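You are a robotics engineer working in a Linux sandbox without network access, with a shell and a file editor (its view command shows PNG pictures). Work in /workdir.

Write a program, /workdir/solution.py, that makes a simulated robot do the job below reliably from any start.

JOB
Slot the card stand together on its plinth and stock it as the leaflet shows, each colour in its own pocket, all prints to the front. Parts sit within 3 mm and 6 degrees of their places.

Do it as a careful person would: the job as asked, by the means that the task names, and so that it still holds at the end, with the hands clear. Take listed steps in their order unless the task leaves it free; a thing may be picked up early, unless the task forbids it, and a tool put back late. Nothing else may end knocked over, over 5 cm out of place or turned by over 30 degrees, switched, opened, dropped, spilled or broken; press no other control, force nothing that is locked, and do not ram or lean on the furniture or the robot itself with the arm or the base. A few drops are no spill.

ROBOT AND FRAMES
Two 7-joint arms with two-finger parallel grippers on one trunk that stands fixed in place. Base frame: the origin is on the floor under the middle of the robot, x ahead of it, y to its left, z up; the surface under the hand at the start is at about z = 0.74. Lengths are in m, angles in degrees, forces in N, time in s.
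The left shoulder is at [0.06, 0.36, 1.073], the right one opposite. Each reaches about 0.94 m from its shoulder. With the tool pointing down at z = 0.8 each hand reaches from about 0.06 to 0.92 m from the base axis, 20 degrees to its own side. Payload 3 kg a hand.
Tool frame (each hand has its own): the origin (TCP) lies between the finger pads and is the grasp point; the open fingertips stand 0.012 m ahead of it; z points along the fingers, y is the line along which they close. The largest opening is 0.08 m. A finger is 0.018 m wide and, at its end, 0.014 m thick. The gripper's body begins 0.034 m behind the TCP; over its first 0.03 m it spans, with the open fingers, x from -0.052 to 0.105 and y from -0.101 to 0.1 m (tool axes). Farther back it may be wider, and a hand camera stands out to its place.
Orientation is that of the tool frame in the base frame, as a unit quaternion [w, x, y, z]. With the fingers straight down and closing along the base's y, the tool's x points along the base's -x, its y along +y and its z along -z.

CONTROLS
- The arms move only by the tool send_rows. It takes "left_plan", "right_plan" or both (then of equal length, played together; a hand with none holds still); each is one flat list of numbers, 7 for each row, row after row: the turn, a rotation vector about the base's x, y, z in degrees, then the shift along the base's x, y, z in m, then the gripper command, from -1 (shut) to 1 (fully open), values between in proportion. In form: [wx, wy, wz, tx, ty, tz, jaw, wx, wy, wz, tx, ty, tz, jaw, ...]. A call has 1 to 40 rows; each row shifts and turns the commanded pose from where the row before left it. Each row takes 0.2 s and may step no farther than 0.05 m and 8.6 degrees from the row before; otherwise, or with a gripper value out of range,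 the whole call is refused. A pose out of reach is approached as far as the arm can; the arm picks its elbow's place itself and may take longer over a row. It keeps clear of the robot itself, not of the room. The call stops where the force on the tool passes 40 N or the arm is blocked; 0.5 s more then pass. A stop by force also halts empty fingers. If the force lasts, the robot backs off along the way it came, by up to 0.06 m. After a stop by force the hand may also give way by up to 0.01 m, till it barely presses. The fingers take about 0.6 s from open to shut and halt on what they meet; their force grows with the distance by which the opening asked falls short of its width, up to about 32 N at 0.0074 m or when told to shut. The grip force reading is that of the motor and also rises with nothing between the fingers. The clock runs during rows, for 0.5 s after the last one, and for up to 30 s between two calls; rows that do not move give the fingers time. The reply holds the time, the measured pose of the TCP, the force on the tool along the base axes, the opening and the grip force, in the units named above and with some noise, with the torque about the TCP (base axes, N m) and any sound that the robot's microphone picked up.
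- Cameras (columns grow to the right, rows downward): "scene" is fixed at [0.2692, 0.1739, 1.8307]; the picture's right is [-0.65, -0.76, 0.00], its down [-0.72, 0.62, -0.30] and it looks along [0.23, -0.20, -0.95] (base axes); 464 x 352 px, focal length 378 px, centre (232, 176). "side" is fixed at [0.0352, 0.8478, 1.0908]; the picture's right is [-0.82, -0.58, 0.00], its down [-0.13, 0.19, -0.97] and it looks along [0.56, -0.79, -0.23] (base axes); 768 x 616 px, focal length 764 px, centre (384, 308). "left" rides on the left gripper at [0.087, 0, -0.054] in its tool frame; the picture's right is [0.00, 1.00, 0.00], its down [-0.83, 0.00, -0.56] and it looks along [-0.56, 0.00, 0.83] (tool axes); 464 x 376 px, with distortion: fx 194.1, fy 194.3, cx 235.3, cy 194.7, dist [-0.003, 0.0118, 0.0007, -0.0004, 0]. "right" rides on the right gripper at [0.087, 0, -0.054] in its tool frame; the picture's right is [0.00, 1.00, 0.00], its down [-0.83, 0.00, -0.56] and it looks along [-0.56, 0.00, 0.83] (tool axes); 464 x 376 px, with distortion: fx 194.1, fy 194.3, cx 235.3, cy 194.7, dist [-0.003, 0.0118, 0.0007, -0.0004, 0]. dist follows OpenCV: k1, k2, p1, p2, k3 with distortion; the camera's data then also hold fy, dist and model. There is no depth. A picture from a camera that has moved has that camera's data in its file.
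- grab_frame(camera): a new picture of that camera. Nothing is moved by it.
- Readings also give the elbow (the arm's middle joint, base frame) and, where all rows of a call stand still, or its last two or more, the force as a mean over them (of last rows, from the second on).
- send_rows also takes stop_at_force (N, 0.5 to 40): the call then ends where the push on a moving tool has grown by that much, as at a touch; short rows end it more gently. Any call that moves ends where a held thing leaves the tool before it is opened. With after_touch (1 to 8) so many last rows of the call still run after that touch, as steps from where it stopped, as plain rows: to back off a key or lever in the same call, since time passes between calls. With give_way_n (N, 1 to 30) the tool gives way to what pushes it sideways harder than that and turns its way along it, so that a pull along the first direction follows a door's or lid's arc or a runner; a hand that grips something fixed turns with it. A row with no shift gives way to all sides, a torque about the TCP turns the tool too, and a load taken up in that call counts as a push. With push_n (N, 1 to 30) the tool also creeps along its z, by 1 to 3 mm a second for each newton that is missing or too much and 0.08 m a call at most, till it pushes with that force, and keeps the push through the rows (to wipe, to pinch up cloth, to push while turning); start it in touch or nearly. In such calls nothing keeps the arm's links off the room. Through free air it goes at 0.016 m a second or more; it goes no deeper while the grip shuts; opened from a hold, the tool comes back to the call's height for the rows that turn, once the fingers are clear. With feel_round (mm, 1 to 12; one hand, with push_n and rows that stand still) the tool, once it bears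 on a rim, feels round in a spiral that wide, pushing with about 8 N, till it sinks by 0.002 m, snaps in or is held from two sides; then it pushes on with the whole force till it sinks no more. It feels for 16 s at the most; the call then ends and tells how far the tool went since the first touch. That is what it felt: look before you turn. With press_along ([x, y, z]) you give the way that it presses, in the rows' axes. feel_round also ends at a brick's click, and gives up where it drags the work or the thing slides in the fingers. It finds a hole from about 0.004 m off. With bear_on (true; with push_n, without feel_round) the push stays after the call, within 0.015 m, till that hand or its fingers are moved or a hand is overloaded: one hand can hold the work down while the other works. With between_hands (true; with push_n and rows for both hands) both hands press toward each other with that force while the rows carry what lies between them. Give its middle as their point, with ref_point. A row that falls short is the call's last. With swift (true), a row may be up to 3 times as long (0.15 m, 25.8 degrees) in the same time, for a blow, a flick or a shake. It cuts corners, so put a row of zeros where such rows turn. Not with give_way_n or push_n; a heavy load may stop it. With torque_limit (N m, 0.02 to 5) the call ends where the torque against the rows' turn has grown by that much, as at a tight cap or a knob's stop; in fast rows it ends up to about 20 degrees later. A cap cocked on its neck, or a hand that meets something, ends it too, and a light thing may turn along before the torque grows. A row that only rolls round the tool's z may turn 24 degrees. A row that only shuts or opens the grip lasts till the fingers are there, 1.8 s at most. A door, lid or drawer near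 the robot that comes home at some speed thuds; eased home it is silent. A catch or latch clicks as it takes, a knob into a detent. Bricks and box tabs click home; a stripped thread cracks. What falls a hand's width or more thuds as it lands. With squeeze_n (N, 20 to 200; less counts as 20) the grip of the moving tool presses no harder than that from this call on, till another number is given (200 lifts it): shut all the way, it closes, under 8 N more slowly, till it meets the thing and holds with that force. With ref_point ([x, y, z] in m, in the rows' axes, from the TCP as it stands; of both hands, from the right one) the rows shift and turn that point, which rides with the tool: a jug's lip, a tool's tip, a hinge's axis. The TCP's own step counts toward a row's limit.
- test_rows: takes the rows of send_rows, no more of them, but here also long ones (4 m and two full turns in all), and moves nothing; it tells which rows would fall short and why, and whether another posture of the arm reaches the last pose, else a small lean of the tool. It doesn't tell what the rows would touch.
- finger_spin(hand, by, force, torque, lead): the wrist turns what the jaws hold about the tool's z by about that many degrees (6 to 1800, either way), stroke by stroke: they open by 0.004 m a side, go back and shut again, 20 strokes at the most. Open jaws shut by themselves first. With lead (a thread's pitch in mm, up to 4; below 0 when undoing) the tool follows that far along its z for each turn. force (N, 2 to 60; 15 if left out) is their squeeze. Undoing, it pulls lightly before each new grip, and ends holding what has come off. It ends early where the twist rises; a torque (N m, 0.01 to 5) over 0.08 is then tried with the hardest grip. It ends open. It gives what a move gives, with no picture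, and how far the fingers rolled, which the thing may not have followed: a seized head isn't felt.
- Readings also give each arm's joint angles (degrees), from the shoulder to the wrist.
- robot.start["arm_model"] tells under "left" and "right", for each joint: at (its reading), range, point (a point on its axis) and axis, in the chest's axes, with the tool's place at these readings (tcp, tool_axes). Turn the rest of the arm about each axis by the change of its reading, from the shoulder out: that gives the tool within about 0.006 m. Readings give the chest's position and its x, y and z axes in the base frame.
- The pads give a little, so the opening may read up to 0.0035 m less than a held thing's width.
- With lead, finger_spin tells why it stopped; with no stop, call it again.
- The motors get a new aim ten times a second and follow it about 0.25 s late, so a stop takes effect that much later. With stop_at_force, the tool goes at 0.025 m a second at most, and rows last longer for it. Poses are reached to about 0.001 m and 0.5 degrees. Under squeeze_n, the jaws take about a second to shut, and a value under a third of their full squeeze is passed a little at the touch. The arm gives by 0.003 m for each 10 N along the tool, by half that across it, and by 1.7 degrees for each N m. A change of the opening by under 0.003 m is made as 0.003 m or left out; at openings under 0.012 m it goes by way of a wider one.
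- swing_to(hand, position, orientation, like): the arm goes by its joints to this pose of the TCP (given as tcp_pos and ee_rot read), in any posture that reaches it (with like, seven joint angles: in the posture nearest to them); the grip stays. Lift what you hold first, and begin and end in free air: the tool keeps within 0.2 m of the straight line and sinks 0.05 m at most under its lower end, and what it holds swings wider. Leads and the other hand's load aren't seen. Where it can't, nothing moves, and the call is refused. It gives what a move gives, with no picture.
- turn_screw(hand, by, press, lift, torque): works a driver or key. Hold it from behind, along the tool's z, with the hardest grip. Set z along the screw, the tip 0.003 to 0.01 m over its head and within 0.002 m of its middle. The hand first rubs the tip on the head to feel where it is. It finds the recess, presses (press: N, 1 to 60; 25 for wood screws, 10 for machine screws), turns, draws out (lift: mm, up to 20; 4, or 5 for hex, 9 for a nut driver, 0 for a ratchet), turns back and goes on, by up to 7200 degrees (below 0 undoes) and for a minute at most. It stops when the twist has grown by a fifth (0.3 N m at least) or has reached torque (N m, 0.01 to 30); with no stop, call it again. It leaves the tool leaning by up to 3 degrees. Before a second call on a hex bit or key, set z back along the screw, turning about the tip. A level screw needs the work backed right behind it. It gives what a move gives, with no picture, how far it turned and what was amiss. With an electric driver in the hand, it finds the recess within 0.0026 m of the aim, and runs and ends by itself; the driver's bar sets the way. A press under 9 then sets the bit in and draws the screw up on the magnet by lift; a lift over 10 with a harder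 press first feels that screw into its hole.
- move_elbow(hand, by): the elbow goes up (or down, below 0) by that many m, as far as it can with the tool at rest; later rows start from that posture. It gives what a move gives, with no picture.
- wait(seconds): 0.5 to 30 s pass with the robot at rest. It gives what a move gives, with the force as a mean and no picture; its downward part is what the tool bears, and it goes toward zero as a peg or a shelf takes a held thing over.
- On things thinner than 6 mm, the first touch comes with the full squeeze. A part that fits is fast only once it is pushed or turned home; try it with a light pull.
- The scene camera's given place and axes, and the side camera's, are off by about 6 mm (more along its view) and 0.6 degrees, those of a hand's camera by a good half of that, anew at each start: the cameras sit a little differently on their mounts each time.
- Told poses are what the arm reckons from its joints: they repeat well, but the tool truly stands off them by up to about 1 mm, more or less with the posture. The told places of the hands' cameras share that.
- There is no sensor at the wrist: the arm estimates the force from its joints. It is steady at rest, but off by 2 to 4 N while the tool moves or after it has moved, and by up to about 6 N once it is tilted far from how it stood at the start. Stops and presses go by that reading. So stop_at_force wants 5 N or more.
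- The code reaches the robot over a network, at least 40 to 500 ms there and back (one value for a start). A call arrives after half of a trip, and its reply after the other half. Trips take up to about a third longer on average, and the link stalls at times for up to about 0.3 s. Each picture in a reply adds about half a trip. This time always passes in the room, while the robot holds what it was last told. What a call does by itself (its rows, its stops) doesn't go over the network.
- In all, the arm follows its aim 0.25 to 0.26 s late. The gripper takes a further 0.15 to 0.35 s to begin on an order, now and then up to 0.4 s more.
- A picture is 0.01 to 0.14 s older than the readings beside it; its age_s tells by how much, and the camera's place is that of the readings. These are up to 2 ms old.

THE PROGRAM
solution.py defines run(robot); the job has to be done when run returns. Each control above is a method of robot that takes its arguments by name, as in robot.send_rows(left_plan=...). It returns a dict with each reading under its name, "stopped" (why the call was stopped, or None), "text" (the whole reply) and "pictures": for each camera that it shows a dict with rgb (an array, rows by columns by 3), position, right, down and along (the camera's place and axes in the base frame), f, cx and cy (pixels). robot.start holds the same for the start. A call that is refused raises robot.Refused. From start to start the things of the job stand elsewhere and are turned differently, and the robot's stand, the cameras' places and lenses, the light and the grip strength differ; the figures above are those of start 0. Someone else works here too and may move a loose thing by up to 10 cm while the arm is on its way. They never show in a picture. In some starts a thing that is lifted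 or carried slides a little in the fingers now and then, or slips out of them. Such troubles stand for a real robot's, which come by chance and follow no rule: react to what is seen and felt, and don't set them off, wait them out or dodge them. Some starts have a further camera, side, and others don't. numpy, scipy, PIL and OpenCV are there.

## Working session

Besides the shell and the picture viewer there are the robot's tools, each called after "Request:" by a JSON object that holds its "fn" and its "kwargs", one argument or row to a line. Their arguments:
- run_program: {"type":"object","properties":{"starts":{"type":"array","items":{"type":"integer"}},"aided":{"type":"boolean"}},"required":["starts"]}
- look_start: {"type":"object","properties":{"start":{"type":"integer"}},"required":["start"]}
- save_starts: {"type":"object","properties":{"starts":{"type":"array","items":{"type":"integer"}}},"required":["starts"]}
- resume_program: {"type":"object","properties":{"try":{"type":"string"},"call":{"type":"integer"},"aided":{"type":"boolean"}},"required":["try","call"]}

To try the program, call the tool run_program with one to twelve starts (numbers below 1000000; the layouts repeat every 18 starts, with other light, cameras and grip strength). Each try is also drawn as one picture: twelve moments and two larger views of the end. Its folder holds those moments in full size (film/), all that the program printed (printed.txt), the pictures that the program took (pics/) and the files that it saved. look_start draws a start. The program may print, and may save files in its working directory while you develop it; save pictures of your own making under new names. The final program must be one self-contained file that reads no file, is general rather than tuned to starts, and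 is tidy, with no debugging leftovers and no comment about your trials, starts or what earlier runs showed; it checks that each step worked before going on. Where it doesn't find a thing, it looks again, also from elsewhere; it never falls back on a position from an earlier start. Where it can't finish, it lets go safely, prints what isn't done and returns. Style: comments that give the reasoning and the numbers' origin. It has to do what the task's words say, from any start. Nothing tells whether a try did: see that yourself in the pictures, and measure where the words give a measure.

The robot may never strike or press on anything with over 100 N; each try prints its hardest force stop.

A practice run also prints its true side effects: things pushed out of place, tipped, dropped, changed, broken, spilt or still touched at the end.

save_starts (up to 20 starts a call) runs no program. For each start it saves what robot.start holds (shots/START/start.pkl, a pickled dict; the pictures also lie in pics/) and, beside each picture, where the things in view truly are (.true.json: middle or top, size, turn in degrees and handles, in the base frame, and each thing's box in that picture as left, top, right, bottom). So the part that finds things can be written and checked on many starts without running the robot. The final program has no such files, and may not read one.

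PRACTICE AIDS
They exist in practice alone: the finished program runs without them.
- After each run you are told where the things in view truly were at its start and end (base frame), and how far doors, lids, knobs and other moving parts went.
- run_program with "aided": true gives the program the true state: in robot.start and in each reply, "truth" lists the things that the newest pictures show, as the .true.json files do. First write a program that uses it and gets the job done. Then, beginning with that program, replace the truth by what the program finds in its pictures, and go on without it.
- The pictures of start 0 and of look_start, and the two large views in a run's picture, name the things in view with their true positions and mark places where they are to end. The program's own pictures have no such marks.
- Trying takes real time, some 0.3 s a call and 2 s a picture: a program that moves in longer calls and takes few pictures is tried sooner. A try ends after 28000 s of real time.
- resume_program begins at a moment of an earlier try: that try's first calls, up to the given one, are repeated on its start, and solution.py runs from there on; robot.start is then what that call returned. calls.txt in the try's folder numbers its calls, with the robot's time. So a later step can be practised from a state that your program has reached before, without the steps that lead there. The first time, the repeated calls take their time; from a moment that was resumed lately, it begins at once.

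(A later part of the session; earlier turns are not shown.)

```bash
cd /workdir; sed -n 1,400p src/j_job.py
```

```text
# ---------------------------------------------------------------- handling the parts

STAND_OFF = 55  # mm before a grasp; no part reaches more than 30 mm past the TCP toward the palm
TOUCH = 9       # N; the force reading strays by 4 N, one way or the other as the arm turns back
HOME = 7.5      # mm; a part that hangs on an edge is at least 10 mm too high
# Where a part meets an edge it is tapped down at these offsets (mm, across and along its slot).
# A slot leaves 0.4 mm on either side, and the pictures are good to 1 mm, at worst to 3 mm.
RIM_TAPS = ((0.8, 0), (-0.8, 0), (0, 0), (1.6, 0), (-1.6, 0), (0, 1), (0, -1), (0.8, 1), (-0.8, -1),
            (0.8, -1), (-0.8, 1), (2.4, 0), (-2.4, 0))
NOTCH_TAPS = tuple((0, side * along) for along in (0.9, 1.8, 2.7, 3.6, 0.4, 1.3, 2.2) for side in (1, -1))


class Hands(Watch):
    """Picks parts up, sets them down and fits them into the stand."""

    def __init__(self, robot):
        super().__init__(robot)
        self.setbacks = []  # arms and tool poses that could not be reached

    def approach(self, arm, before, tool):
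        try:
            self.travel(arm, before, tool)
        except NoWay:
            self.setbacks.append((arm, tool))
            raise

    def pick(self, thing, move, views):
        arm, grasp = move.arm, move.grasp
        self.approach(arm, back(thing.T @ grasp.T, STAND_OFF), thing.T @ grasp.T)
        view = self.shoot(arm)
        play = self.play_of(thing, 1.5)
        if (self.still_there(thing, [view], play, refit=False) is False
                or not self.still_there(thing, views + [view], play)):
            raise Trouble(f"the {thing.name} has been moved")
        tool = thing.T @ grasp.T
        arm.jaws(move.opening)
        self.setbacks.append((arm, tool))  # until the grasp has worked
        arm.line(back(tool, 40))
        deeper = self.reach_in(thing, move, tool)
        self.grip(thing, move)
        self.setbacks.pop()
        thing.local = shift(z=-deeper) @ inv(grasp.T)
        arm.line(raised(arm.aim, 40), step=10)
        self.check_hold(thing)

    @staticmethod
    def reach_in(thing, move, tool):
        """The last stretch to a grasp. A pinch goes as deep as the ground allows, up to 4 mm more;
        returns how much that was."""
        arm, pinch = move.arm, move.grasp.pinch
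        touched = arm.line(back(tool, -4 * pinch), step=5 - 2 * pinch, stop_at_force=TOUCH - 2 * pinch)
        deeper = pinch * (inv(tool) @ arm.tool)[2, 3] / MM
        if touched and (not pinch or deeper < -3):
            raise Trouble(f"the fingers met something at the {thing.name}")
        if pinch:  # the fingertips are to skim the ground, not drag it
            arm.line(back(arm.aim, max((inv(tool) @ arm.aim)[2, 3] / MM - deeper, 0.5)))
        return deeper

    @staticmethod
    def grip(thing, move):
        """Packs are cartons and get the softest grip; the rest is solid and needs a firm one."""
        arm = move.arm
        arm.grasp, arm.lifted = move.grasp, -arm.tool[2, :3]
        arm.jaws(0, squeeze_n=20 if thing.shape is PACK else 200)
        if not arm.holds:
            raise Trouble(f"the fingers missed the {thing.name}")
        thing.attach(arm)

    @staticmethod
    def check_hold(thing):
        if not thing.parent.holds:
            raise Trouble(f"the {thing.name} has slipped out")

    def recover(self):
        """After a trouble: notes what has left the hands, and takes them up and clear."""
        for arm in self.arms:
            load = self.load(arm)
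            # The robot may report a slip only now, as a stop of the first move.
            with contextlib.suppress(Trouble):
                if load and not arm.holds:
                    self.lose(load)
                    arm.jaws(min(arm.grasp.width + 10, 80))
                    arm.line(raised(arm.aim, 50), step=15)
                elif (load or arm.opening) and self.room_to_things(arm, arm.joints, self.obstacles())[0] > 12:
                    continue
                elif load:
                    lifts = [raised(arm.aim, mm) for mm in range(10, 140, 10)]
                    room = self.room_to_things(arm, arm.model.solve(lifts, arm.joints)[0], self.obstacles())
                    arm.line(lifts[np.argmax(room > 12)], step=8)
                else:
                    arm.jaws(max(arm.opening, min(arm.gap + 10, 80)))
                    arm.line(back(arm.aim, STAND_OFF), step=10)

    @staticmethod
    def grip_play(thing, height=0.03):
        """The pads fix a part across the fingers; between them it can shift and turn. Its height
        keeps to the guess, since one rim of a 5 mm edge is easily taken for the other.
        A pinch fixes nothing so well."""
        if thing.parent.grasp.pinch:
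            return spread(2, 2.5)
        across, upward = abs(thing.local[1, :3]) > 0.7, abs(thing.T[2, :3]) > 0.7
        # Of the sign little more than its foot shows, which hardly tells a shift from a tilt.
        mm, degrees, height = (1.5, 1.2, 0.8) if thing.shape is SIGN else (2.5, 3, height)
        return spread(np.select([across, upward], [0.4, height], mm), np.where(across, degrees, 0.25))

    def find_in_hand(self, thing, views):
        """A part can turn between the pads, and slide by more than a fit spans: as far as the
        fingers reach over it, the way its weight pulls now or did when it was lifted."""
        arm, slides = thing.parent, [turn("y", 7), turn("y", -7)]
        for down in np.unique(np.round([-arm.tool[2, :3], arm.lifted], 1), axis=0):
            slides += [shift(*down * [mm, 0, mm]) for mm in (5.5, 11, 16.5, 21, 25, 29, -5.5)]
        # The sign's dark slot would pass for its foot; feel_foot sees to that part.
        rivals = [slide @ thing.local for slide in slides if thing.shape is not SIGN]
        self.best_guess(thing, views, self.grip_play(thing), rivals, self.grip_play(thing, 1))

    def feel_foot(self, sign, goal):
        """A touch on the plinth, just before the sign's slot, tells how far it has slid down."""
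        arm = sign.parent
        spot = self.scene.plinth.T @ shift(4, -5, SLOT_DEPTH) @ goal @ inv(sign.local)
        arm.line(raised(spot, 20))
        self.lower(arm, spot)
        slid = (arm.tool[2, 3] - spot[2, 3]) / MM + 0.5  # the pads stay pressed by 0.5 mm
        if slid > 2:
            sign.local = inv(arm.tool) @ raised(sign.T, -slid)
        arm.line(raised(arm.aim, 8))

    def measure(self, thing, arms):
        """Fits the stand and a part at it to a picture from each hand, the one that holds first."""
        plinth, views = self.scene.plinth, [self.shoot(arm) for arm in arms]
        held = thing.parent in self.arms
        seated = [part for part in self.scene.family(plinth) if part is not plinth and part is not thing]
        before = {part: part.local for part in seated + [plinth]}
        free = {plinth: STAND_PLAY, thing: self.grip_play(thing) if held else seat_play(thing),
                **{view.stand: spread(1, 0.15) for view in views[1:]},
                **{part: spread(0.3, 0.2) for part in seated}}
        sight = fit(views, [plinth, thing] + seated, free, self.scene.known())
        if sight[thing][0] < 0.85:
            (self.find_in_hand if held else self.find_in_seat)(thing, views)
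            sight = fit(views, [plinth, thing] + seated, free, self.scene.known(), (2, 1.5, 1.5))
        for part in seated:
            part.local = before[part]
        if share_of([sight[part] for part in before]) < 0.55:
            plinth.local = before[plinth]
            raise StandMoved("the stand is not as it was")
        if sight[thing][0] < 0.5:
            raise Trouble(f"the {thing.name} is not as it should be")
        return views

    def heights(self, thing, goal):
        """How far (mm) above its seat a part clears all of the stand, and the rim of its slot."""
        plinth, lifts = self.scene.plinth, np.arange(0, 130)
        stand = solids_of(self.scene.family(plinth))
        over = stand.clearance(thing.shape.boxes, [plinth.T @ shift(0, 0, lift) @ goal for lift in lifts])
        aside = stand.clearance(thing.shape.boxes, [plinth.T @ shift(2, -4.5, lift) @ goal for lift in lifts])
        return lifts[np.argmax(over > 6 * MM)], lifts[np.argmax(aside > 0)]

    def post_watcher(self, thing, tools):
        """The holding hand sees the part edge-on; the other one looks across its fingers.
        Returns the arms whose cameras see the part."""
        arm, across = thing.parent, tools[0][:3, 1]
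        marks = outline(thing, tools[0] @ thing.local)
        far_out = abs((marks - marks.mean(0)) @ np.cross(across, [0, 0, 1]))
        try:
            self.look_at(self.other(arm), marks[far_out >= np.median(far_out)], 0.18,
                         lambda d: 2 * min(abs(d @ across), 0.65), arm.model.solve(tools, arm.joints)[0])
        except NoWay:
            return [arm]
        return [arm, self.other(arm)]

    @staticmethod
    def lower(arm, tool):
        """Down till the part bears on something, which should be at this pose of the tool.
        The arm gives by 3 mm before the force tells. Says whether it did."""
        if arm.line(raised(tool, -7), step=2, stop_at_force=TOUCH):
            return True
        arm.line(tool)
        return False

    def tap_in(self, thing, taps, depth):
        """Taps a part that has met an edge down at one offset after another, till it sinks."""
        arm = thing.parent
        stuck, (along, across) = arm.aim, self.scene.plinth.T[:3, :2].T
        if thing.shape is CHEEK:
            along, across = across, along
        for a, b in taps:
            spot = pose((a * across + b * along) * MM) @ stuck
            arm.line(raised(arm.aim, 4), raised(spot, 4), raised(spot, 2))
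            self.lower(arm, raised(spot, -depth))
            if arm.tool[2, 3] < stuck[2, 3] - 4 * MM:
                break

    def insert(self, thing, move):
        arm, plinth = move.arm, self.scene.plinth
        goal = inv(plinth.T) @ move.goal
        clear, rim = self.heights(thing, goal)
        foot = np.array([thing.shape.low, thing.shape.low * [-1, -1, 1]])  # two opposite corners
        nudge, home = np.zeros(3), HOME

        def tool(up, rearward=0.0):
            return plinth.T @ shift(0, rearward, up) @ goal @ pose(nudge) @ inv(thing.local)

        def errors():
            return put(inv(plinth.T @ goal) @ thing.T, foot) - foot

        def height():
            return errors()[:, 2].max() / MM

        self.approach(arm, tool(max(clear + 15, 100)), tool(0))
        self.check_hold(thing)
        if self.still_there(plinth, [self.shoot(arm)], spread((2, 2, 1), (0.1, 0.1, 1)), refit=False) is False:
            raise StandMoved("the stand has been moved")
        arm.line(tool(clear + 15))
        arms = self.post_watcher(thing, [tool(rim), tool(0), tool(clear + 15), back(tool(0), STAND_OFF)])
        self.measure(thing, arms)
        if thing.shape is SIGN:
            self.feel_foot(thing, goal)
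        else:
            # Risers and boards behind a part rise higher than those before it, so it keeps shy of them.
            arm.line(tool(clear + 10, -1.5))
            if arm.line(tool(rim + 8, -1.5), step=4, stop_at_force=TOUCH):
                arm.line(raised(arm.aim, 6))
        for _ in range(4):
            self.measure(thing, arms)
            arm.line(tool(height()), tool(height() - 1.5))
            if not self.lower(arm, tool(0)) or height() > 2.5:
                self.measure(thing, arms)
            tilt = np.diff(errors()[:, 2])[0]
            if thing.shape is PACK:
                # A pack has 3.5 mm of room on either side, and turns in its soft grip on what it meets.
                nudge[0] -= np.clip(tilt, -2.5 * MM, 2.5 * MM)
            elif abs(tilt) < 4 * MM:
                # A board first enters the cheeks' notches, and then its own have to meet the cheeks.
                stages = [(RIM_TAPS, home, np.inf)]
                if thing in self.scene.boards:
                    stages = [(RIM_TAPS, BOARD_NOTCH + 7, np.inf), (NOTCH_TAPS, home, BOARD_NOTCH + 7)]
                for taps, low, high in stages:
                    if low < height() < high:
                        # Once it has hung, it must come clearly lower than that to count as home.
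                        home = min(home, height() - 3)
                        self.tap_in(thing, taps, height())
            if height() < home:
                break
            arm.line(raised(arm.aim, max(rim + 8 - errors()[:, 2].min() / MM, 6)), step=5)
        else:
            raise Trouble(f"the {thing.name} does not go in")
        # Let go, it sinks straight down and stands level; a slot leaves it no play to speak of.
        settled = goal @ pose(errors().mean(0) * [1, 1, 0] * (thing not in self.scene.racked))
        self.let_go(thing, move, plinth)
        thing.local = settled
        views = self.measure(thing, arms)
        for _ in range(2):
            off = (thing.T - plinth.T @ goal)[:3, 3] * [1, 1, 0]
            if thing in self.scene.racked or np.linalg.norm(off) < 1.4 * MM:
                break
            self.centre(thing, move, off)
            views = self.measure(thing, arms)
        return views

    def centre(self, thing, move, off):
        """Takes a part again just as it was let go, and moves it back by what it stands off its seat.
        Across the fingers the pads do about half of that by themselves."""
        arm, centred = move.arm, inv(thing.parent.T) @ pose(-off) @ thing.T
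        self.reach_in(thing, move, back(arm.aim, -STAND_OFF))
        self.grip(thing, move)
        across = arm.aim[:3, 1]
        tool = pose(across * (off @ across) / 2 - off) @ arm.aim
        arm.line(raised(arm.aim, 5), raised(tool, 5))
        self.lower(arm, tool)
        self.let_go(thing, move, self.scene.plinth)
        thing.local = centred

    def drag(self, thing, move):
        arm, tool = move.arm, thing.T @ move.grasp.T
        self.approach(arm, raised(tool, STAND_OFF), tool)
        if self.still_there(thing, [self.shoot(arm)], self.play_of(thing, 1.5), refit=False) is False:
            raise Trouble(f"the {thing.name} has been moved")
        arm.jaws(0)
        arm.line(raised(tool, 20))
        if not self.lower(arm, tool):
            raise Trouble(f"the fingers missed the {thing.name}")
        arm.line(move.goal @ inv(thing.T) @ arm.aim, step=5)
        thing.local = move.goal
        arm.line(raised(arm.aim, STAND_OFF), step=15)

    def set_down(self, thing, move):
        arm = move.arm

        def tool(up):
            return raised(move.goal, up) @ inv(thing.local)

        self.approach(arm, tool(35), tool(0))
        self.check_hold(thing)
        # A flat part stands only if it is put down within 2 degrees of upright. A grasp keeps it
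        # truer than pictures tell; after a pinch it takes two of them.
        if move.grasp.pinch:
            arms = self.post_watcher(thing, [tool(35), tool(0), back(tool(0), STAND_OFF)])
            self.find_in_hand(thing, [self.shoot(each) for each in arms])
        elif thing not in self.scene.racked:
            self.find_in_hand(thing, [self.shoot(arm)])
        arm.line(tool(30))
        if not self.lower(arm, tool(0)):
            self.lower(arm, tool(-8))
        self.let_go(thing, move, None)
        thing.local[2, 3] = move.goal[2, 3]  # however it hung in the fingers, it now stands on the ground

    def let_go(self, thing, move, base):
        self.check_hold(thing)
        move.arm.jaws(move.release)
        thing.attach(base)
        move.arm.line(back(move.arm.aim, STAND_OFF), step=15)


# ---------------------------------------------------------------- planning the moves

# In the plinth's frame: what the finished stand takes up, and where the hands work at it.
STAND_SPACE = boxes_mm([[-104, 104, -92, 92, 1, 200]])
WORK_SPACE = boxes_mm([[-150, 150, -270, 110, -16, 200]])
MID_AIR = TABLE + 0.3  # a board held here clears the finished stand and the leaflet


class Planner(Hands):
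    """Works out which arm is to move which part, by which grasp, and where to."""

    def rate(self, arm, tools, widths, obstacles, plays):
        """For tool poses round a part: a cost (infinite if the hand cannot come, open and lift there)
        and the best opening, which exceeds the part's width by one of the `plays`."""
        costs, openings = np.full(len(tools), np.inf), np.zeros(len(tools))
        steep = -tools[:, 2, 2] > STEEP
        for width, play in itertools.product(np.unique(widths), plays):
            opening, some = min(width + play, 80), np.nonzero(steep & (widths == width))[0]
            room = np.full(len(some), 40.0)
            for gap, stage in ((opening, tools), (width, tools), (opening, back(tools, 18)),
                               (opening, back(tools, 45)), (opening, raised(tools, 30))):
                if len(some):
                    room = np.minimum(room, obstacles.clearance(hand_boxes(gap), stage[some], 0.012) / MM)
                    some, room = some[room > 1], room[room > 1]
            cost = 3 / room + 3 / (opening - width)
            better = cost < costs[some]
            costs[some[better]], openings[some[better]] = cost[better], opening
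        some = np.nonzero(costs < np.inf)[0]
        if len(some):
            postures, reach = arm.model.solve(tools[some])
            balls, radii = arm.model.balls(postures)
            free = (obstacles.to_points(balls).min(2) - radii).min(1) > 0.01
            # Rows go well only near the usual posture: on the arm's own side, the elbow up.
            across = -arm.model.side * tools[some, 1, 3]
            odd = 8 * np.maximum(across - 0.15, 0) + np.maximum(abs(postures[:, 2]) / DEG - 25, 0) / 15
            for stage in (back(tools[some], STAND_OFF), raised(tools[some], 100)):
                postures, there = arm.model.solve(stage, postures)
                reach = np.minimum(reach, there)
                if (across > 0.1).any():
                    free &= self.room_between(arm, postures, self.parked[self.other(arm)]) > 10
            effort = 6 / np.maximum(reach, 3) + 1.5 * (1 + tools[some, 2, 2]) + odd
            costs[some] += np.where(free & (reach > 3), effort, np.inf)
        for tool in (tool for which, tool in self.setbacks if which is arm):
            costs += 4 * np.exp(-np.linalg.norm((tools - tool)[:, :3] * [3, 3, 3, 30], axis=(1, 2)))
        return costs, openings

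    def moves(self, arm, thing, start, goals, obstacles):
        """The moves of a part from `start` to one of the goals in one grasp, the best first.
        Without a start, the arm has the part in its hand."""
        if start is None:
            grasps = [arm.grasp._replace(T=inv(thing.local), cost=0)] if thing.parent is arm else []
        else:
            # Upright, a flat part is pinched only in order to lay it down.
            toppled = min(start[2, 2], goals[0][2, 2]) < 0.95
            grasps = grasps_for(thing.shape) + pinches_for(thing.shape) * int(toppled)
        holds = np.array([g.T for g in grasps]).reshape(-1, 4, 4)
        widths = np.array([g.width + g.spare for g in grasps])
        goals = np.asarray(goals)
        suits = (-(goals[:, None, 2, :3] * holds[:, :3, 2]).sum(2) > STEEP).any(0)
        costs, openings = np.where(suits, [g.cost for g in grasps], np.inf), np.zeros(len(grasps))
        if start is not None:
            more, openings[suits] = self.rate(arm, start @ holds[suits], widths[suits], obstacles, (18, 10, 6))
            costs[suits] += more
        best = [i for i in np.argsort(costs)[:max(3000 // len(goals), 24)] if costs[i] < np.inf]
        if not best:
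            return []
        pairs = np.array(list(itertools.product(best, range(len(goals)))))
        more, releases = self.rate(arm, goals[pairs[:, 1]] @ holds[pairs[:, 0]], widths[pairs[:, 0]], obstacles, (10, 6))
        total = costs[pairs[:, 0]] + more
        return [Move(total[k], arm, grasps[pairs[k, 0]], goals[pairs[k, 1]], openings[pairs[k, 0]], releases[k])
                for k in np.argsort(total)[:200] if total[k] < np.inf]

    def options(self, thing, start, goals, obstacles):
        """For each goal that one grasp can reach, the best move of either arm; the best first."""
        best = {}
        for move in sorted((m for arm in self.arms for m in self.moves(arm, thing, start, goals, obstacles)),
                           key=lambda move: move.cost):
            best.setdefault(move.goal.tobytes(), move)
        return list(best.values())

    def spots(self, thing, margin):
        """Places with much room round them, `margin` inside or outside the tray's edge. The nearer
        to the plinth the better, since both arms reach well there."""
        scene = self.scene
        places = np.insert(grid(Scene.REGION, 0.015).reshape(-1, 2), 2, TABLE + 0.01, axis=1)
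        places = places[scene.on_table(places) > 0.09]
        room = np.minimum(solids_of(scene.known(thing, scene.tray)).to_points(places).min(1),
                          Solids([(WORK_SPACE, scene.plinth.T)]).to_points(places).min(1) + 0.04)
```

```bash
cd /workdir; sed -n 401,770p src/j_job.py
```

```text
        inside, far = scene.on_tray(places), np.linalg.norm(places - scene.plinth.T[:3, 3], axis=1)
        places[:, 2] = TABLE + TRAY.high[2] * (inside > 0)
        score = np.minimum(room, 0.13) + 0.3 * np.minimum(abs(inside), 0.07) + 0.25 * (1 - far)
        score[(abs(inside) < margin) | (room < margin + 0.015)] = 0
        chosen = []
        while len(chosen) < 7 and score.any():
            chosen.append(places[score.argmax()])
            score[np.linalg.norm(places - chosen[-1], axis=1) < 0.11] = 0
        return chosen

    def rest_poses(self, thing, turns):
        """Poses for a part to be left in, level and clear of everything."""
        scene, obstacles, poses = self.scene, self.obstacles(thing, self.scene.tray), []
        for rest in resting(thing.shape, *turns):
            margin = max(put(rest, thing.shape.corners)[:, :2].max(0).min() + 0.012, 0.03)
            for spot, yaw in itertools.product(self.spots(thing, margin), range(0, 360, 30)):
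                T = pose(spot) @ turn("z", yaw + heading(scene.tray.T)) @ rest
                corners = put(T, thing.shape.corners)
                inside = scene.on_tray(corners)
                level = inside.min() > 0 if spot[2] > TABLE else inside.max() < -0.01
                if level and obstacles.clearance(thing.shape.hull, raised(T, 12))[0] > 10 * MM:
                    poses.append(T)
        return poses

    def route(self, thing, start, goals, obstacles, stops):
        """The cost of getting a part to a goal with so many stops to regrasp it, and the first move.
        At the last stop it stands upright; at the one before it may lie on any side."""
        if stops == 0:
            return next(((move.cost, move) for move in self.options(thing, start, goals, obstacles)), (np.inf, None))
        axes = {PACK: "xy", CHEEK: "y"}.get(thing.shape, "x")
        turns = [np.eye(4)] if stops == 1 else [turn(axis, angle) for axis in axes for angle in (90, -90)]
        rests, routes = self.rest_poses(thing, turns), []
        for move in (self.options(thing, start, rests, obstacles) if rests else [])[:12 * stops]:
            routes.append((move.cost + self.route(thing, move.goal, goals, obstacles, stops - 1)[0], move))
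            if sum(cost < np.inf for cost, _ in routes) == 3:
                break
        return min(routes, key=lambda route: route[0], default=(np.inf, None))

    def start_of(self, thing):
        return None if thing.parent in self.arms else thing.T

    def first_move(self, thing, goals, *without):
        """The first move of the shortest good route, or None."""
        obstacles, start = self.obstacles(thing, *without), self.start_of(thing)
        direct, move = self.route(thing, start, goals, obstacles, 0)
        if thing.shape is PACK and not thing.read and thing.T[2, 2] < 0.9:
            direct = np.inf  # stood up first, it can be read
        if move is None and thing.shape in BOARDS and thing.T[2, 2] < 0.95:
            return self.meeting(thing, goals, obstacles)
        # Beyond a cost of 5, a grasp is close to what the arm or the gaps allow. A flat part
        # topples easily, so it is put down only for more cause.
        for stops in (1, 2) if direct > 5 + 3 * (thing in self.scene.racked) else ():
            cost, other = self.route(thing, start, goals, obstacles, stops)
            if min(cost, direct) < np.inf:
                return move if direct < cost - 1 else other
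        return move

    def meeting(self, board, goals, obstacles):
        """A pinched board cannot be stood up, as the hand would have to lie level. This move holds it
        out in mid-air, tilted half way, for the other hand to take. None if there is no such move."""
        places = [pose([0.52, y, MID_AIR]) @ turn("z", yaw) @ turn("x", tilt) @ pose(-board.shape.middle)
                  for y in (-0.07, 0.07) for yaw in range(0, 360, 30) for tilt in (50, -50)]
        routes = []
        for move in self.options(board, self.start_of(board), places, obstacles):
            posture = move.arm.model.solve(move.goal @ move.grasp.T)[0][0]
            take = self.taking(self.other(move.arm), board, move.goal, posture, goals, obstacles, 25)
            routes += [(move.cost + take.cost, move)] if take else []
            if len(routes) == 4:
                break
        return min(routes, key=lambda route: route[0], default=(0, None))[1]

    def taking(self, arm, board, start, other_posture, goals, obstacles, room):
        """The move by which an arm takes a board from the other one, `room` mm clear of that."""
        for move in self.moves(arm, board, start, goals, obstacles)[:60]:
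            tool = start @ move.grasp.T
            postures = arm.model.solve([tool, back(tool, 90)], arm.model.solve(tool)[0][0])[0]
            if not move.grasp.pinch and self.room_between(arm, postures, other_posture, board).min() > room:
                return move
        return None

    def aside(self, thing, *without):
        """A move that gets a part out of the way, or None."""
        obstacles = self.obstacles(thing, *without)
        for axis, angles in (("x", [0]), ("x", [90, -90]), ("y", [90, -90]), ("y", [180])):
            turns = [turn(axis, angle) for angle in angles]
            rests = [T for T in self.rest_poses(thing, turns) if apart(T, thing.T)[0] > 50 or thing.parent]
            for move in self.options(thing, self.start_of(thing), rests, obstacles) if rests else []:
                return move
        return None

    def slides(self, thing):
        """Shifts of 20 to 160 mm along the table, on which a part meets nothing."""
        obstacles = Solids(self.standing(thing) + [(RACK_POSTS, self.scene.rack.T)])
        found = []
        for way in np.arange(0, 360, 20) * DEG:
            shifts = np.array([shift(mm * np.cos(way), mm * np.sin(way)) for mm in range(0, 170, 10)])
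            room = obstacles.clearance(thing.shape.boxes, raised(shifts @ thing.T, 3))
            inside = self.scene.on_table(put(thing.T, thing.shape.middle) + shifts[:, :3, 3])
            free = (room > min(room[0], 0) - MM) & (inside >= min(inside[0], 0.09))
            found += list(shifts[:np.argmin(np.r_[free, False])][2::2])
        return found

    def ease(self, thing, shifts, obstacles):
        """For each shift of a part, how many of about 50 grasps the arms could then get at."""
        grasps = [g for g in grasps_for(thing.shape) + pinches_for(thing.shape) if -(thing.T @ g.T)[2, 2] > STEEP]
        grasps = grasps[::len(grasps) // 100 * 2 + 1]
        tools = np.array([T @ thing.T @ grasp.T for T in shifts for grasp in grasps]).reshape(-1, 4, 4)
        widths = np.tile([grasp.width + grasp.spare for grasp in grasps], len(shifts))
        costs = np.array([self.rate(arm, tools, widths, obstacles, (10,))[0] for arm in self.arms])
        return (costs < np.inf).reshape(2, len(shifts), len(grasps)).sum((0, 2))

    def dragging(self, thing):
        """A move that drags a lying part to where it is easier to grasp, or None.
        Shut fingertips pressed on its middle need far less room than any grasp."""
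        points, normals = thing.shape.skin(12)
        top = put(thing.T, points[normals @ thing.T[2, :3] > 0.9 * np.linalg.norm(normals, axis=1)])
        if thing.parent or thing.T[2, 2] > 0.5 or not len(top):
            return None
        spot = top[np.linalg.norm(top - top.mean(0), axis=1).argmin()]
        tools = np.array([pose(spot) @ turn("z", yaw) @ turn("y", lean) @ back(DOWN, 12 + abs(lean) / 6)
                          for yaw in range(0, 360, 20) for lean in (0, 20, -20)])
        obstacles, shifts = self.obstacles(thing), np.array([np.eye(4)] + self.slides(thing))
        # Each 0.1 m of the way has to be worth another grasp.
        gain = self.ease(thing, shifts, obstacles) - 10 * np.linalg.norm(shifts[:, :3, 3], axis=1)
        for slide in shifts[np.argsort(-gain)[:min((gain > gain[0]).sum(), 20)]]:
            costs = np.array([sum(self.rate(arm, between(np.eye(4), slide, share) @ tools, np.zeros(len(tools)),
                                            obstacles, (6,))[0] for share in (0, 0.33, 0.67, 1))
                              for arm in self.arms])
            if costs.min() < np.inf:
                arm, tool = np.unravel_index(costs.argmin(), costs.shape)
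                return Move(0, self.arms[arm], Grasp(inv(thing.T) @ tools[tool], 0, 0), slide @ thing.T, 0, 0)
        return None

    def unblock(self, thing, plan, depth=2):
        """The part to move first, and its move: `plan` for the thing itself if that gives one,
        else a drag, else a move of a neighbour without which the plan would work."""
        move = plan() or self.dragging(thing)
        if move:
            return thing, move
        for blockers in self.neighbours(thing) if depth and thing.parent not in self.arms else ():
            if plan(*blockers):
                for other in blockers:
                    with contextlib.suppress(NoWay):
                        return self.unblock(other, functools.partial(self.aside, other), depth - 1)
        raise NoWay(f"there is no way to grasp the {thing.name}")

    def neighbours(self, thing):
        """Groups of parts that may be in the way of a thing, the fewest and nearest first: loose ones,
        then those in the rack, then packs that are already in their pockets."""
        scene = self.scene
        places = [thing.T[:3, 3], scene.plinth.T[:3, 3]]
        racked = [part for part in scene.racked if part.parent is scene.rack]
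        for parts in (self.loose_things(), racked, [pack for pack in scene.packs if pack.parent is scene.plinth]):
            others = sorted((other for other in parts if other is not thing),
                            key=lambda other: np.linalg.norm(other.T[:3, 3] - places, axis=1).min())
            for count in (1, 2, 3, 5):
                yield from itertools.combinations(others[:max(count, 5 - count)], min(count, len(others)) or 1)

    def next_move(self, thing, seat):
        """The part to move next so as to seat this one, and its move."""
        held = next((load for load in map(self.load, self.arms) if load), None)
        stand = Solids([(STAND_SPACE, self.scene.plinth.T)])
        strays = [other for other in self.loose_things()
                  if other is not thing and stand.clearance(other.shape.boxes, other.T)[0] < 0]
        if held is thing or not (held or strays):
            return self.unblock(thing, functools.partial(self.first_move, thing, self.goals(thing, seat)))
        stray = held or max(strays, key=lambda other: other.T[2, 3])
        return self.unblock(stray, functools.partial(self.aside, stray))

    def goals(self, thing, seat):
        both_ways = thing in self.scene.boards + self.scene.shelves
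        return [self.scene.plinth.T @ seat @ turn("z", yaw) for yaw in (0, 180)[:1 + both_ways]]


# ---------------------------------------------------------------- the job

class Job(Planner):
    def __init__(self, robot):
        super().__init__(robot)
        self.done = []  # parts and their seats

    def is_seated(self, thing, seat):
        """Within the task's 3 mm and 6 degrees, less what the pictures may be off."""
        middle = pose(thing.shape.middle)
        return thing.parent is self.scene.plinth and any(
            mm < 2.8 and degrees < 4.5 for mm, degrees in
            (apart(goal @ middle, thing.T @ middle) for goal in self.goals(thing, seat)))

    def advance(self, thing, seat):
        """One move that brings a part nearer to its seat."""
        for lost in [part for part in self.scene.things if part.local is None]:
            self.search(lost)
        try:
            moved, move = self.next_move(thing, seat)
        except NoWay:
            if not any(map(self.load, self.arms)):  # things may not lie as they were last seen
                self.review(self.inspect(thing, self.arm_for(thing.T[:3, 3])), thing)
            moved, move = self.next_move(thing, seat)
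        if moved.parent not in self.arms:
            views = self.inspect(moved, move.arm)
            self.review(views, moved)
            if self.is_seated(thing, seat):
                return
            seen, (moved, move) = moved, self.next_move(thing, seat)
            views = views if moved is seen else self.inspect(moved, move.arm)
            if not move.grasp.width:
                return self.drag(moved, move)
            self.pick(moved, move, views)
        if moved is thing and any(apart(move.goal, goal)[0] < 10 for goal in self.goals(thing, seat)):
            views = self.insert(thing, move)
            if thing.shape is PACK:
                self.read_label(thing, move.arm, views)
            if thing.shape is SIGN:  # the hand that put it in hides most of it
                self.inspect(thing, move.arm)
            if thing in self.scene.racked and self.is_seated(thing, seat):
                # A slot leaves less play than the measurement has error.
                thing.local = min((seat, seat @ turn("z", 180)), key=lambda T: apart(T, thing.local)[1])
        elif put(move.goal, moved.shape.middle)[2] > MID_AIR - 0.01:
            self.hand_over(moved, move, self.goals(thing, seat))
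        else:
            self.set_down(moved, move)

    def hand_over(self, board, move, goals):
        giver, taker = move.arm, self.other(move.arm)
        self.approach(giver, *[move.goal @ inv(board.local)] * 2)
        self.check_hold(board)
        views = [self.shoot(giver)] + self.look_round(
            taker, outline(board), 0.22, 2, lambda d: min(abs(d @ board.T[:3, 1]), 0.6), [giver.joints])
        # Caught by a notch it turns by up to 20 degrees, and its weight may make it droop.
        turns = [turn("z", a) @ turn("y", b) for a in range(-20, 21, 5) for b in (0, 7, -7)]
        self.best_guess(board, views, spread(3, 4), [T @ board.local for T in turns], spread(3, 4))
        if not self.still_there(board, views, spread(2, 2)):
            raise Trouble(f"the {board.name} is not as it should be")
        take = self.taking(taker, board, board.T, giver.joints, goals, self.obstacles(board), 5)
        if not (take and self.go_round(taker, back(board.T @ take.grasp.T, 90),
                                       taker.model.solve(board.T @ take.grasp.T)[0][0])):
            self.setbacks.append((giver, giver.tool))
            raise NoWay(f"the {taker.name} hand cannot get at the {board.name}")
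        self.still_there(board, views + [self.shoot(taker)], spread(2, 2))
        taker.jaws(take.opening)
        self.check_hold(board)
        self.reach_in(board, take, board.T @ take.grasp.T)
        self.grip(board, take)
        board.local = inv(take.grasp.T)
        giver.jaws(giver.gap + 6)  # no wider, or the finger in the notch would push the board
        giver.line(back(giver.aim, 90), step=15)

    def put_away(self):
        for load in filter(None, map(self.load, self.arms)):
            self.set_down(*self.unblock(load, functools.partial(self.aside, load)))

    def attempt(self, step, *arguments):
        """Tries a step up to three times; there is nothing more to be done if it keeps failing."""
        for _ in range(3):
            try:
                return step(*arguments)
            except Trouble:
                self.recover()

    def install(self, thing, seat):
        troubles, thing.seat = [], seat
        for _ in range(30):
            try:
                self.advance(thing, seat)
                if self.is_seated(thing, seat):
                    return
            except Trouble as trouble:
                troubles.append(str(trouble))
                repeats = troubles.count(str(trouble))
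                self.recover()
                if len(troubles) >= 12 or repeats >= 6:
                    raise
                if isinstance(trouble, StandMoved):
                    self.search_base(self.scene.plinth)
                elif repeats % 2 == 0:  # the way the part is held may be to blame
                    self.attempt(self.put_away)
        raise Trouble(f"the {thing.name} does not come to sit in its place")

    def steps(self):
        """Parts and their seats in the leaflet's order. Where it leaves a choice, among the shelves
        and between the packs of a row, the one that is easiest to get at comes first."""
        scene, places = self.scene, seats()
        yield from zip(scene.cheeks + scene.boards, places)
        shelves = list(scene.shelves)
        for seat in places[8:5:-1]:
            shelf, _ = self.easiest([(shelf, seat) for shelf in shelves])
            shelves.remove(shelf)
            yield shelf, seat
        yield scene.sign, places[9]
        for row in (0, 2, 4):
            pair = list(zip(self.stock[row:row + 2], places[10 + row:]))
            first = self.easiest(pair)
            yield from sorted(pair, key=lambda step: step[0] is not first[0])

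    def easiest(self, steps):
        def cost(step):
            thing = step[0]
            return self.route(thing, thing.T, self.goals(*step), self.obstacles(thing), 0)[0]

        return min(steps, key=cost)

    def check_stand(self):
        """A last look at the whole stand from the front, and a closer one at what seems amiss."""
        plinth, views = self.scene.plinth, []
        front = -plinth.T[:3, 1]
        marks = np.concatenate([outline(thing) for thing in self.stock + [self.scene.sign]])
        for arm in self.arms:
            views += self.look_round(arm, marks, 0.24, 1, lambda d: 2 * min(d @ front, 0.6))
        parts = [thing for thing, _ in self.done]
        free = {plinth: STAND_PLAY, **{thing: spread(0.3, 0.2) for thing in parts},
                **{view.stand: spread(1, 0.15) for view in views}}
        before = [thing.local for thing in parts]
        sight = fit(views, [plinth] + parts, free, self.scene.known())
        for thing, local in zip(parts, before):
            thing.local = local
        for thing in self.scene.shelves + self.stock:
            if sight[thing][1] > 25:
                self.find_in_seat(thing, views)
        for pack in self.stock:
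            self.scene.read_print(pack, views)
        for thing, seat in self.done:
            if sight[thing][0] < 0.4 and sight[thing][1] > 40 or not self.is_seated(thing, seat):
                self.inspect(thing, self.arm_for(thing.T[:3, 3]))

    def unseated(self):
        return [(thing, seat) for thing, seat in self.done if not self.is_seated(thing, seat)]

    def build(self):
        for yaw in (0, 35, -35):
            try:
                self.survey(yaw)
                break
            except Trouble:
                self.recover()
                if yaw < 0:
                    raise
        for step in self.steps():
            self.install(*step)
            self.done.append(step)
        self.check_stand()
        for _ in range(12):  # to get at one part, others may have to come out again
            if not self.unseated():
                return
            self.install(*self.unseated()[0])
        raise Trouble("parts keep coming out of their places")

    def left_over(self):
        scene = self.scene
        seated = [thing for thing, seat in self.done if self.is_seated(thing, seat)]
        return [thing.name for thing in scene.racked + scene.shelves + scene.packs if thing not in seated]

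    def stand_clear(self):
        """Puts down what a hand still holds, and takes both hands away."""
        self.attempt(self.put_away)
        for arm in self.arms:
            self.attempt(self.park, arm)


def run(robot):
    job = Job(robot)
    try:
        job.build()
    except Trouble as trouble:
        print(f"Stopped, since {trouble}. Not done: {', '.join(job.left_over()) or 'the last check'}.")
    job.stand_clear()
```

```bash
cd /workdir; cat src/h_plan.py src/i_watch.py
```

```text
# ---------------------------------------------------------------- choosing grasps

# The tool in the part's frame, the width held (mm), whether that is a pinch of a flat part's edges,
# and how much wider than usual the fingers have to come (mm).
Grasp = collections.namedtuple("Grasp", "T width cost pinch spare", defaults=(False, 0))
Move = collections.namedtuple("Move", "cost arm grasp goal opening release")
STEEP = np.cos(63 * DEG)  # tilted farther from straight down, the wrist comes near the table


@functools.lru_cache(maxsize=None)
def grasps_for(shape):
    """Ways to hold a part. The fingers close along its x or y axis, and lean about that axis.
    The pads reach 12 mm past the TCP, so a TCP level with an edge still has 12 mm of hold."""
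    top = shape.high[2] / MM
    if shape is CHEEK:  # by the third step, the nearest to its middle that the palm allows
        ways = [("x", 5, (0, 36, STEP_TOP[3] - depth), lean, abs(lean) / 20 - depth / 20)
                for depth in (12, 7) for lean in (0, 15, -15, 30, -30)]
    elif shape is SIGN:  # by its ends, as a hand round its faces would foul the boards
        ways = [("x", 70, (0, 0, top - depth), lean, abs(lean) / 60 - depth / 20)
                for depth in (10, 6, 2) for lean in (0, 15, -15, 25, -25, 30, 35, -35, 45, -45)]
        # Set toward the front, the palm clears the front shelf with less lean.
        ways += [("x", 70, (0, -front, top - 10), lean, lean / 60 + front / 8 - 0.5)
                 for front, lean in ((9, 13), (9, 16), (7, 19))]
    elif shape is SHELF:  # by its divider
        ways = [("x", 5, (0, 0, top - depth), lean, abs(lean) / 60 - depth / 20)
                for depth in (12, 7, 2) for lean in (0, 12, -12, 22, -22, 32, -32)]
    elif shape is PACK:  # by its faces, or else across its 76 mm, which the jaws just clear
        ways = [("y", 24, (x, 0, z), lean, abs(x) / 60 + max(abs(z) - 38, 0) / 25)
                for x in (0, 14, -14, 28, -28) for z in (49.5, 44, 37, 25, 0, -25, -37)
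                for lean in range(-165, 181, 15)]
        ways += [("x", 76, (0, y, z), lean, 1 + abs(y) / 12 + abs(z) / 80)
                 for y in (0, 5, -5, 9, -9, 13, -13, 16, -16) for z in (40, 25, 0, -25, -40)
                 for lean in range(-165, 181, 15)]
    else:
        ways = [("y", 5, (x, 0, top - depth), lean, abs(x) / 25 + abs(lean) / 20 - depth / 20)
                for depth in (11, 7, 4, 1, -1) for x in (0, 30, -30, 60, -60) for lean in (0, 15, -15)]
    grasps = [Grasp(shift(*point) @ turn(axis, lean) @ turn("z", flip + 90 * (axis == "x")) @ DOWN, width, cost)
              for axis, width, point, lean, cost in ways for flip in (0, 180)]
    room = Solids([(shape.boxes, np.eye(4))]).clearance(PALM, [grasp.T for grasp in grasps])
    return [grasp for grasp, mm in zip(grasps, room / MM) if mm > 4]


@functools.lru_cache(maxsize=None)
def pinches_for(shape):
    """Ways to take a flat part that lies: by two of its edges, the fingertips 2 mm short of its
    underside. A hand that is pitched toward the part's top can then stand it up. Each way has a
    frame whose x axis joins the two edges."""
    ways = []
    if shape is SIGN:
        ways = [(shift(0, 0, 22 + pitch / 5), 70, pitch, 0) for pitch in (0, 30, 38, 45, -45)]
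    elif shape is CHEEK:  # between the top riser and the rear edge, or else between a step and the foot
        ways = [(shift(0, 44.45, 80) @ turn("z", 90), 47.1, pitch, 0) for pitch in (0, 30, 38, 45, -30)]
        ways += [(shift(0, y, top / 2) @ turn("z", 90) @ turn("y", 90), top, pitch, 0)
                 for y, top in ((-30, STEP_TOP[1]), (2, STEP_TOP[2])) for pitch in (0, 30, -30)]
    elif shape in BOARDS:
        # Most boards are too tall for the jaws, but one finger's corner catches in a notch by 3 mm
        # while the other bears on the end. The board then turns a little, and the gap shrinks.
        ways = [(turn("z", end) @ shift(89.2, 0, 2.5) @ turn("y", -30), 27.5, 0, 16) for end in (0, 180)]
        ways += [(shift(x, 0, 29) @ turn("y", 90), 58, 0, 0) for x in (86, -86, 50, -50) if shape is BOARDS[0]]
    return [Grasp(T @ turn("z", face) @ shift(y=0.5 - 12 * np.cos(pitch * DEG) - 9 * abs(np.sin(pitch * DEG)))
                  @ turn("x", 90 - pitch) @ turn("z", flip + 90) @ DOWN, width, 3 + spare / 8, True, spare)
            for T, width, pitch, spare in ways for face in (0, 180) for flip in (0, 180)]


def seats():
    """Where the flat parts and the shelves belong, in the plinth's frame and in the leaflet's
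    order, and then the six pockets."""
    level = [z - SLOT_DEPTH for z in STEP_TOP[1:4]]
    rows = [CHEEK_Y + (a + b) / 2 for a, b in zip(NOTCH_Y, NOTCH_Y[1:])]
    return ([shift(x, CHEEK_Y, -SLOT_DEPTH) for x in (CHEEK_X, -CHEEK_X)]
            + [shift(0, CHEEK_Y + y, floor - BOARD_NOTCH - SLOT_DEPTH) for y, floor in zip(NOTCH_Y, NOTCH_FLOOR)]
            + [shift(0, y, z) for y, z in zip(rows, level)] + [shift(0, SIGN_Y, -SLOT_DEPTH)]
            + [shift(x, y, z + 55) for y, z in zip(rows, level) for x in (-44, 44)])


# ---------------------------------------------------------------- knowing where things are

# Places on the table (x, y to the arm's own side) and the tool's tilt for each. Seen from 0.44 m
# they cover all that the arms reach, and every place there from several sides.
SWEEP = ((0.45, 0.1, 5), (0.67, 0.02, 0), (0.71, 0.2, 15), (0.67, 0.48, 15), (0.46, 0.36, 8), (0.34, 0.45, 25))
ON_TABLE = spread((10, 10, 0), (0, 0, 3))  # a thing that lies flat, roughly placed
IN_RACK = spread((0.8, 0.8, 0.3), 0.4)     # the play between the rack's posts
MOUNT = spread(4, 0.5)                     # a hand camera's told place, from the task
STAND = spread(0.4, 0.06)                  # the arm's own error, from posture to posture
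STAND_PLAY = spread((1.5, 1.5, 0.3), (0.05, 0.05, 0.7))  # the loose plinth, from look to look


def seat_play(thing):
    """How far a part that rests in its place can be off, by the room round it."""
    if thing.shape is PACK:
        return spread((2, 2, 0.05), (1, 0.5, 1.5))
    return spread((1.5 if thing.shape is SHELF else 0.4, 0.4, 0.05), 0.5)


class StandMoved(Trouble):
    """The plinth is not where it was last measured."""


class Watch(Cell):
    """Finds the things and keeps track of them."""

    stock = None  # the packs, in the order of the pockets

    def sweep(self, yaw):
        views = []
        for arm in self.arms[::-1]:
            self.park(self.other(arm))
            for x, y, tilt in SWEEP:
                tool = viewing(np.array([x, y * arm.model.side, TABLE]), yaw, tilt, 0.44)
                with contextlib.suppress(NoWay):
                    if arm.model.solve(tool)[1][0] > 0:
                        self.travel(arm, tool)
                        views.append(self.shoot(arm))
        return views

    def calibrate(self, views):
        """Fits the plinth and the cameras' true places on the hands to close views from all sides."""
        plinth, scene = self.scene.plinth, self.scene.known()
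        free = {plinth: ON_TABLE, **{arm.mount: MOUNT for arm in self.arms}}
        trials, guess = [], plinth.local
        for yaw in (0, 90, 180, 270):  # close views settle which side is the front
            for link in free:
                link.local = guess @ turn("z", yaw) if link is plinth else np.eye(4)
            sight = fit(views, [plinth], free, scene, (14, 12, 10, 8, 8, 6, 6, 4, 4, 3, 2, 1.5))
            trials.append((sight[plinth][0], yaw, [link.local for link in free]))
        for link, local in zip(free, max(trials)[2]):
            link.local = local
        free.update({plinth: spread(0.5, 0.1), **{view.stand: STAND for view in views}})
        if fit(views, [plinth], free, scene, (2, 1.5, 1.5))[plinth][0] < 0.7:
            raise Trouble("the plinth is not where it was first seen")

    def survey(self, yaw):
        """Finds everything anew, with the cameras turned by `yaw` for the first look round."""
        scene = self.scene = Scene()
        self.unseen = 270  # the leaflet
        views = self.sweep(yaw)
        if not (scene.find_plinth(views) and scene.find_leaflet(views)):
            raise Trouble("the plinth or the leaflet is not in sight")
        self.unseen = 120  # a cheek in the rack
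        close = []
        for arm in self.arms:
            self.park(self.other(arm))
            close += self.look_round(arm, outline(scene.plinth), 0.21, 4)
        self.calibrate(close)
        views += close
        if not scene.find_rack(views):
            raise Trouble("the rack is not in sight")
        for thing in scene.packs + scene.shelves:
            if not scene.find_loose(thing, views):
                views += self.sweep(yaw + 40)
                if not scene.find_loose(thing, views):
                    raise Trouble(f"the {thing.name} is not in sight")
        scene.find_tray(views)
        scene.find_leaflet(views)
        scene.find_table(views)
        self.unseen = 0
        close = self.look_round(self.arm_for(scene.rack.T[:3, 3]), outline(scene.rack), 0.3, 2)
        # All things in all views at once pin the cameras down better than the plinth alone does.
        bases = [scene.plinth, scene.rack, *scene.shelves, *scene.packs]
        fit(views + close, bases + scene.racked,
            {**dict.fromkeys(bases, spread((3, 3, 0.3), (0.05, 0.05, 1.5))), **{arm.mount: MOUNT for arm in self.arms},
             **{view.stand: STAND for view in views + close}}, scene.known())
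        self.stock = scene.read_map(views) or self.read_map_closely()
        return views

    def read_map_closely(self):
        leaflet = self.scene.leaflet
        cells = put(leaflet.T, np.array([[x, -1, z] for x, z in MAP_CELLS]) * MM)
        views = self.look_round(self.arm_for(cells[0]), cells, 0.25, 3)
        stock = self.scene.find_leaflet(views) and self.scene.read_map(views)
        if not stock:
            raise Trouble("the leaflet's map cannot be read")
        return stock

    def still_there(self, thing, views, play, enough=0.55, refit=True):
        """Fits a thing, with what rides on it, near its last pose. Says whether it is there,
        or None if the views show too little of it to tell."""
        before = thing.local
        sight = fit(views, self.scene.family(thing), {thing: play}, self.scene.known()).values()
        there = share_of(sight) > enough if sum(count for _, count in sight) >= 25 else None
        if not (there and refit):
            thing.local = before
        return there

    def share(self, thing, views, play):
        """Fits a part, and returns the share of its edges that the views then bear out."""
        return fit(views, [thing], {thing: play}, self.scene.known(), (4, 3, 1.5))[thing][0]

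    def best_guess(self, thing, views, play, rivals, rival_play):
        """Fits a part from its pose and from rival ones. A rival has to do clearly better,
        since labels, creases and shadows bear out some of a wrong pose too."""
        to_beat, best = self.share(thing, views, play) + 0.13, thing.local
        for thing.local in rivals if to_beat < 1 else ():
            now = self.share(thing, views, rival_play)
            if now > to_beat:
                to_beat, best = now, thing.local
        thing.local = best

    def find_in_seat(self, thing, views):
        """A flat part may hang on its slot's rim; a shelf or a pack may have been pushed along."""
        offsets = [shift(z=10.5)] if thing in self.scene.racked else [shift(5), shift(-5)]
        self.best_guess(thing, views, seat_play(thing), [T @ thing.local for T in offsets], seat_play(thing))

    def loose_things(self):
        return [thing for thing in self.scene.shelves + self.scene.packs + self.scene.racked
                if thing.local is not None and thing.parent is None]

    def arm_for(self, place):
        """The arm to look at a place: the one on that side, unless it has a part in its hand."""
        near = self.left if place[1] > 0.1 else self.right
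        return self.other(near) if self.load(near) else near

    def look_about(self, place, distance):
        """Three views of the table round a place, from above anything that may stand there."""
        span = distance - 0.18  # of the table that a view takes in, to either side
        around = np.insert(grid(place[:2, None] + [-span, 1.1 * span], span / 2), 2, TABLE + 0.025, axis=2)
        self.unseen = 120
        try:
            return self.look_round(self.arm_for(place), around.reshape(-1, 3), distance, 3)
        finally:
            self.unseen = 0

    @staticmethod
    def lose(thing):
        if thing.local is not None:
            thing.last, thing.local, thing.parent, thing.read = thing.T, None, None, False

    def search(self, thing):
        """Finds a thing that has left its place: first close by, then all over the table."""
        self.lose(thing)
        place = put(thing.last, thing.shape.middle)
        region = np.clip(place[:2, None] + [-0.16, 0.16], *np.array(Scene.REGION).T[..., None])
        for distance in (0.3, 0.22):
            views = self.look_about(place, distance)
            if self.fell_home(thing, views) or self.scene.find_loose(thing, views, region, (0.02, 0.06, 0.1, 0.15)):
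                return self.settle(thing, views)
        for views in map(self.sweep, (0, 40)):
            if self.scene.find_loose(thing, views, heights=(0.03, 0.08)):
                return self.settle(thing, views)
        raise Trouble(f"the {thing.name} is not to be found")

    def settle(self, thing, views):
        """Mends what a fit leaves open for a flat part: which way round it is, and its tilt and
        height, since a pinch has only 2 mm to spare. Unless the views speak against it, a part that
        is within 12 degrees of level is level, and rests on the ground or on the rack's posts."""
        if thing in self.scene.racked and thing.parent is None:
            fitted, middle = thing.T, pose(thing.shape.middle)
            up = np.round(fitted[2, :3] * 0.5 / np.cos(12 * DEG))
            trials = [(self.share(thing, views, spread(0.3, 0.3)) - 0.12, self.on_ground(thing, fitted, 0))]
            if up.any():
                tilt = pose(axes=Rotation.align_vectors([fitted[2, :3]], [up])[0].as_matrix())
                for sink in (6, 0):
                    thing.local = self.on_ground(thing, fitted @ middle @ tilt @ inv(middle), sink)
                    trials.append((self.share(thing, views, self.play_of(thing, 3)) + sink / 100, thing.local))
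            thing.local = max(trials, key=lambda trial: trial[0])[1]
        if thing.shape is SIGN or thing.shape in BOARDS and thing.parent is None:
            self.scene.orient(thing, views)

    def on_ground(self, thing, T, sink):
        """The lowest pose, at most `sink` mm under this one, in which a part is clear of all else."""
        poses = [raised(T, mm) for mm in np.arange(-sink, 16, 0.25)]
        return poses[np.argmax(self.obstacles(thing).clearance(thing.shape.boxes, poses) > -0.2 * MM)]

    def fell_home(self, thing, views):
        """Among parts of its own colour only its edges show a part, so its seat is tried by those."""
        plinth = self.scene.plinth
        if thing.seat is not None and np.linalg.norm((plinth.T @ thing.seat - thing.last)[:2, 3]) < 0.03:
            thing.local, thing.parent = thing.seat, plinth
            self.find_in_seat(thing, views)
            if self.still_there(thing, views, seat_play(thing), 0.7) and self.scene.colour_fits(thing, views):
                return True
            thing.local, thing.parent = None, None
        return False

    def search_base(self, base):
        """Finds the plinth or the rack anew, and says whether it has moved."""
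        before = base.T
        if not any(self.scene.find_base(base, self.look_about(before[:3, 3], distance)) for distance in (0.34, 0.42)):
            raise Trouble(f"the {base.name} is not to be found")
        return max(apart(before, base.T)) > 1.2

    def review(self, views, *but):
        """Someone may have moved things: looks for each that the views miss in its place."""
        for thing in self.loose_things():
            if thing not in but and self.still_there(thing, views, spread(2, 2), refit=False) is False:
                self.inspect(thing, self.arm_for(thing.T[:3, 3]))

    def play_of(self, thing, mm):
        """How far a part may be from where it was last seen: `mm` if nothing holds it."""
        if thing.parent is self.scene.rack:
            return IN_RACK
        up = abs(thing.T[2, :3]) > 0.9999
        if thing in self.scene.racked and not thing.parent and up.any():  # it is known to be level
            return spread(np.where(up, 0.02, mm), np.where(up, mm, 0.02))
        return seat_play(thing) if thing.parent else spread(mm, mm)

    def inspect(self, thing, arm):
        """Close views of a thing, and its pose from them."""
        for attempt in range(3):
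            if thing in self.scene.racked:
                # Seen edge-on, a flat part would not show where it stands along its slot.
                normal = thing.T[:3, 0 if thing.shape is CHEEK else 1]
                views = self.look_round(arm, outline(thing), 0.2, 1 if thing.parent and not attempt else 2,
                                        lambda d: min(abs(d @ normal), 0.5))
            else:
                views = self.look_round(arm, outline(thing), 0.18, 2)
            # Its dark slot bears out half the edges of a sign that has toppled.
            enough = 0.68 if thing.shape is SIGN and thing.parent is self.scene.plinth else 0.55
            if (self.still_there(thing, views, self.play_of(thing, 4), enough)
                    and self.scene.colour_fits(thing, views)):
                self.settle(thing, views)
                return views + (self.read_label(thing, arm, views) if thing.shape is PACK else [])
            if attempt or not (thing.parent and self.search_base(thing.parent)):
                self.search(thing)
        raise Trouble(f"the {thing.name} does not show clearly")

    def read_label(self, pack, arm, views):
        """Settles which way round a pack is, if need be with more views, which it returns."""
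        self.scene.read_print(pack, views)
        more = []
        while not pack.read and len(more) < 2 and pack.T[2, 1] < 0.5:  # no view gets under a pack
            front = -pack.T[:3, 1]
            marks = put(pack.T, np.array([[x, -14, z] for x in (-15, 15) for z in (-30, 22, 38)]) * MM)
            more.append(self.look_at(arm, marks, 0.15 + 0.04 * len(more), lambda d: 3 * min(d @ front, 0.75)))
            self.still_there(pack, views + more, spread(1, 1))
            self.scene.read_print(pack, views + more)
        return more
```

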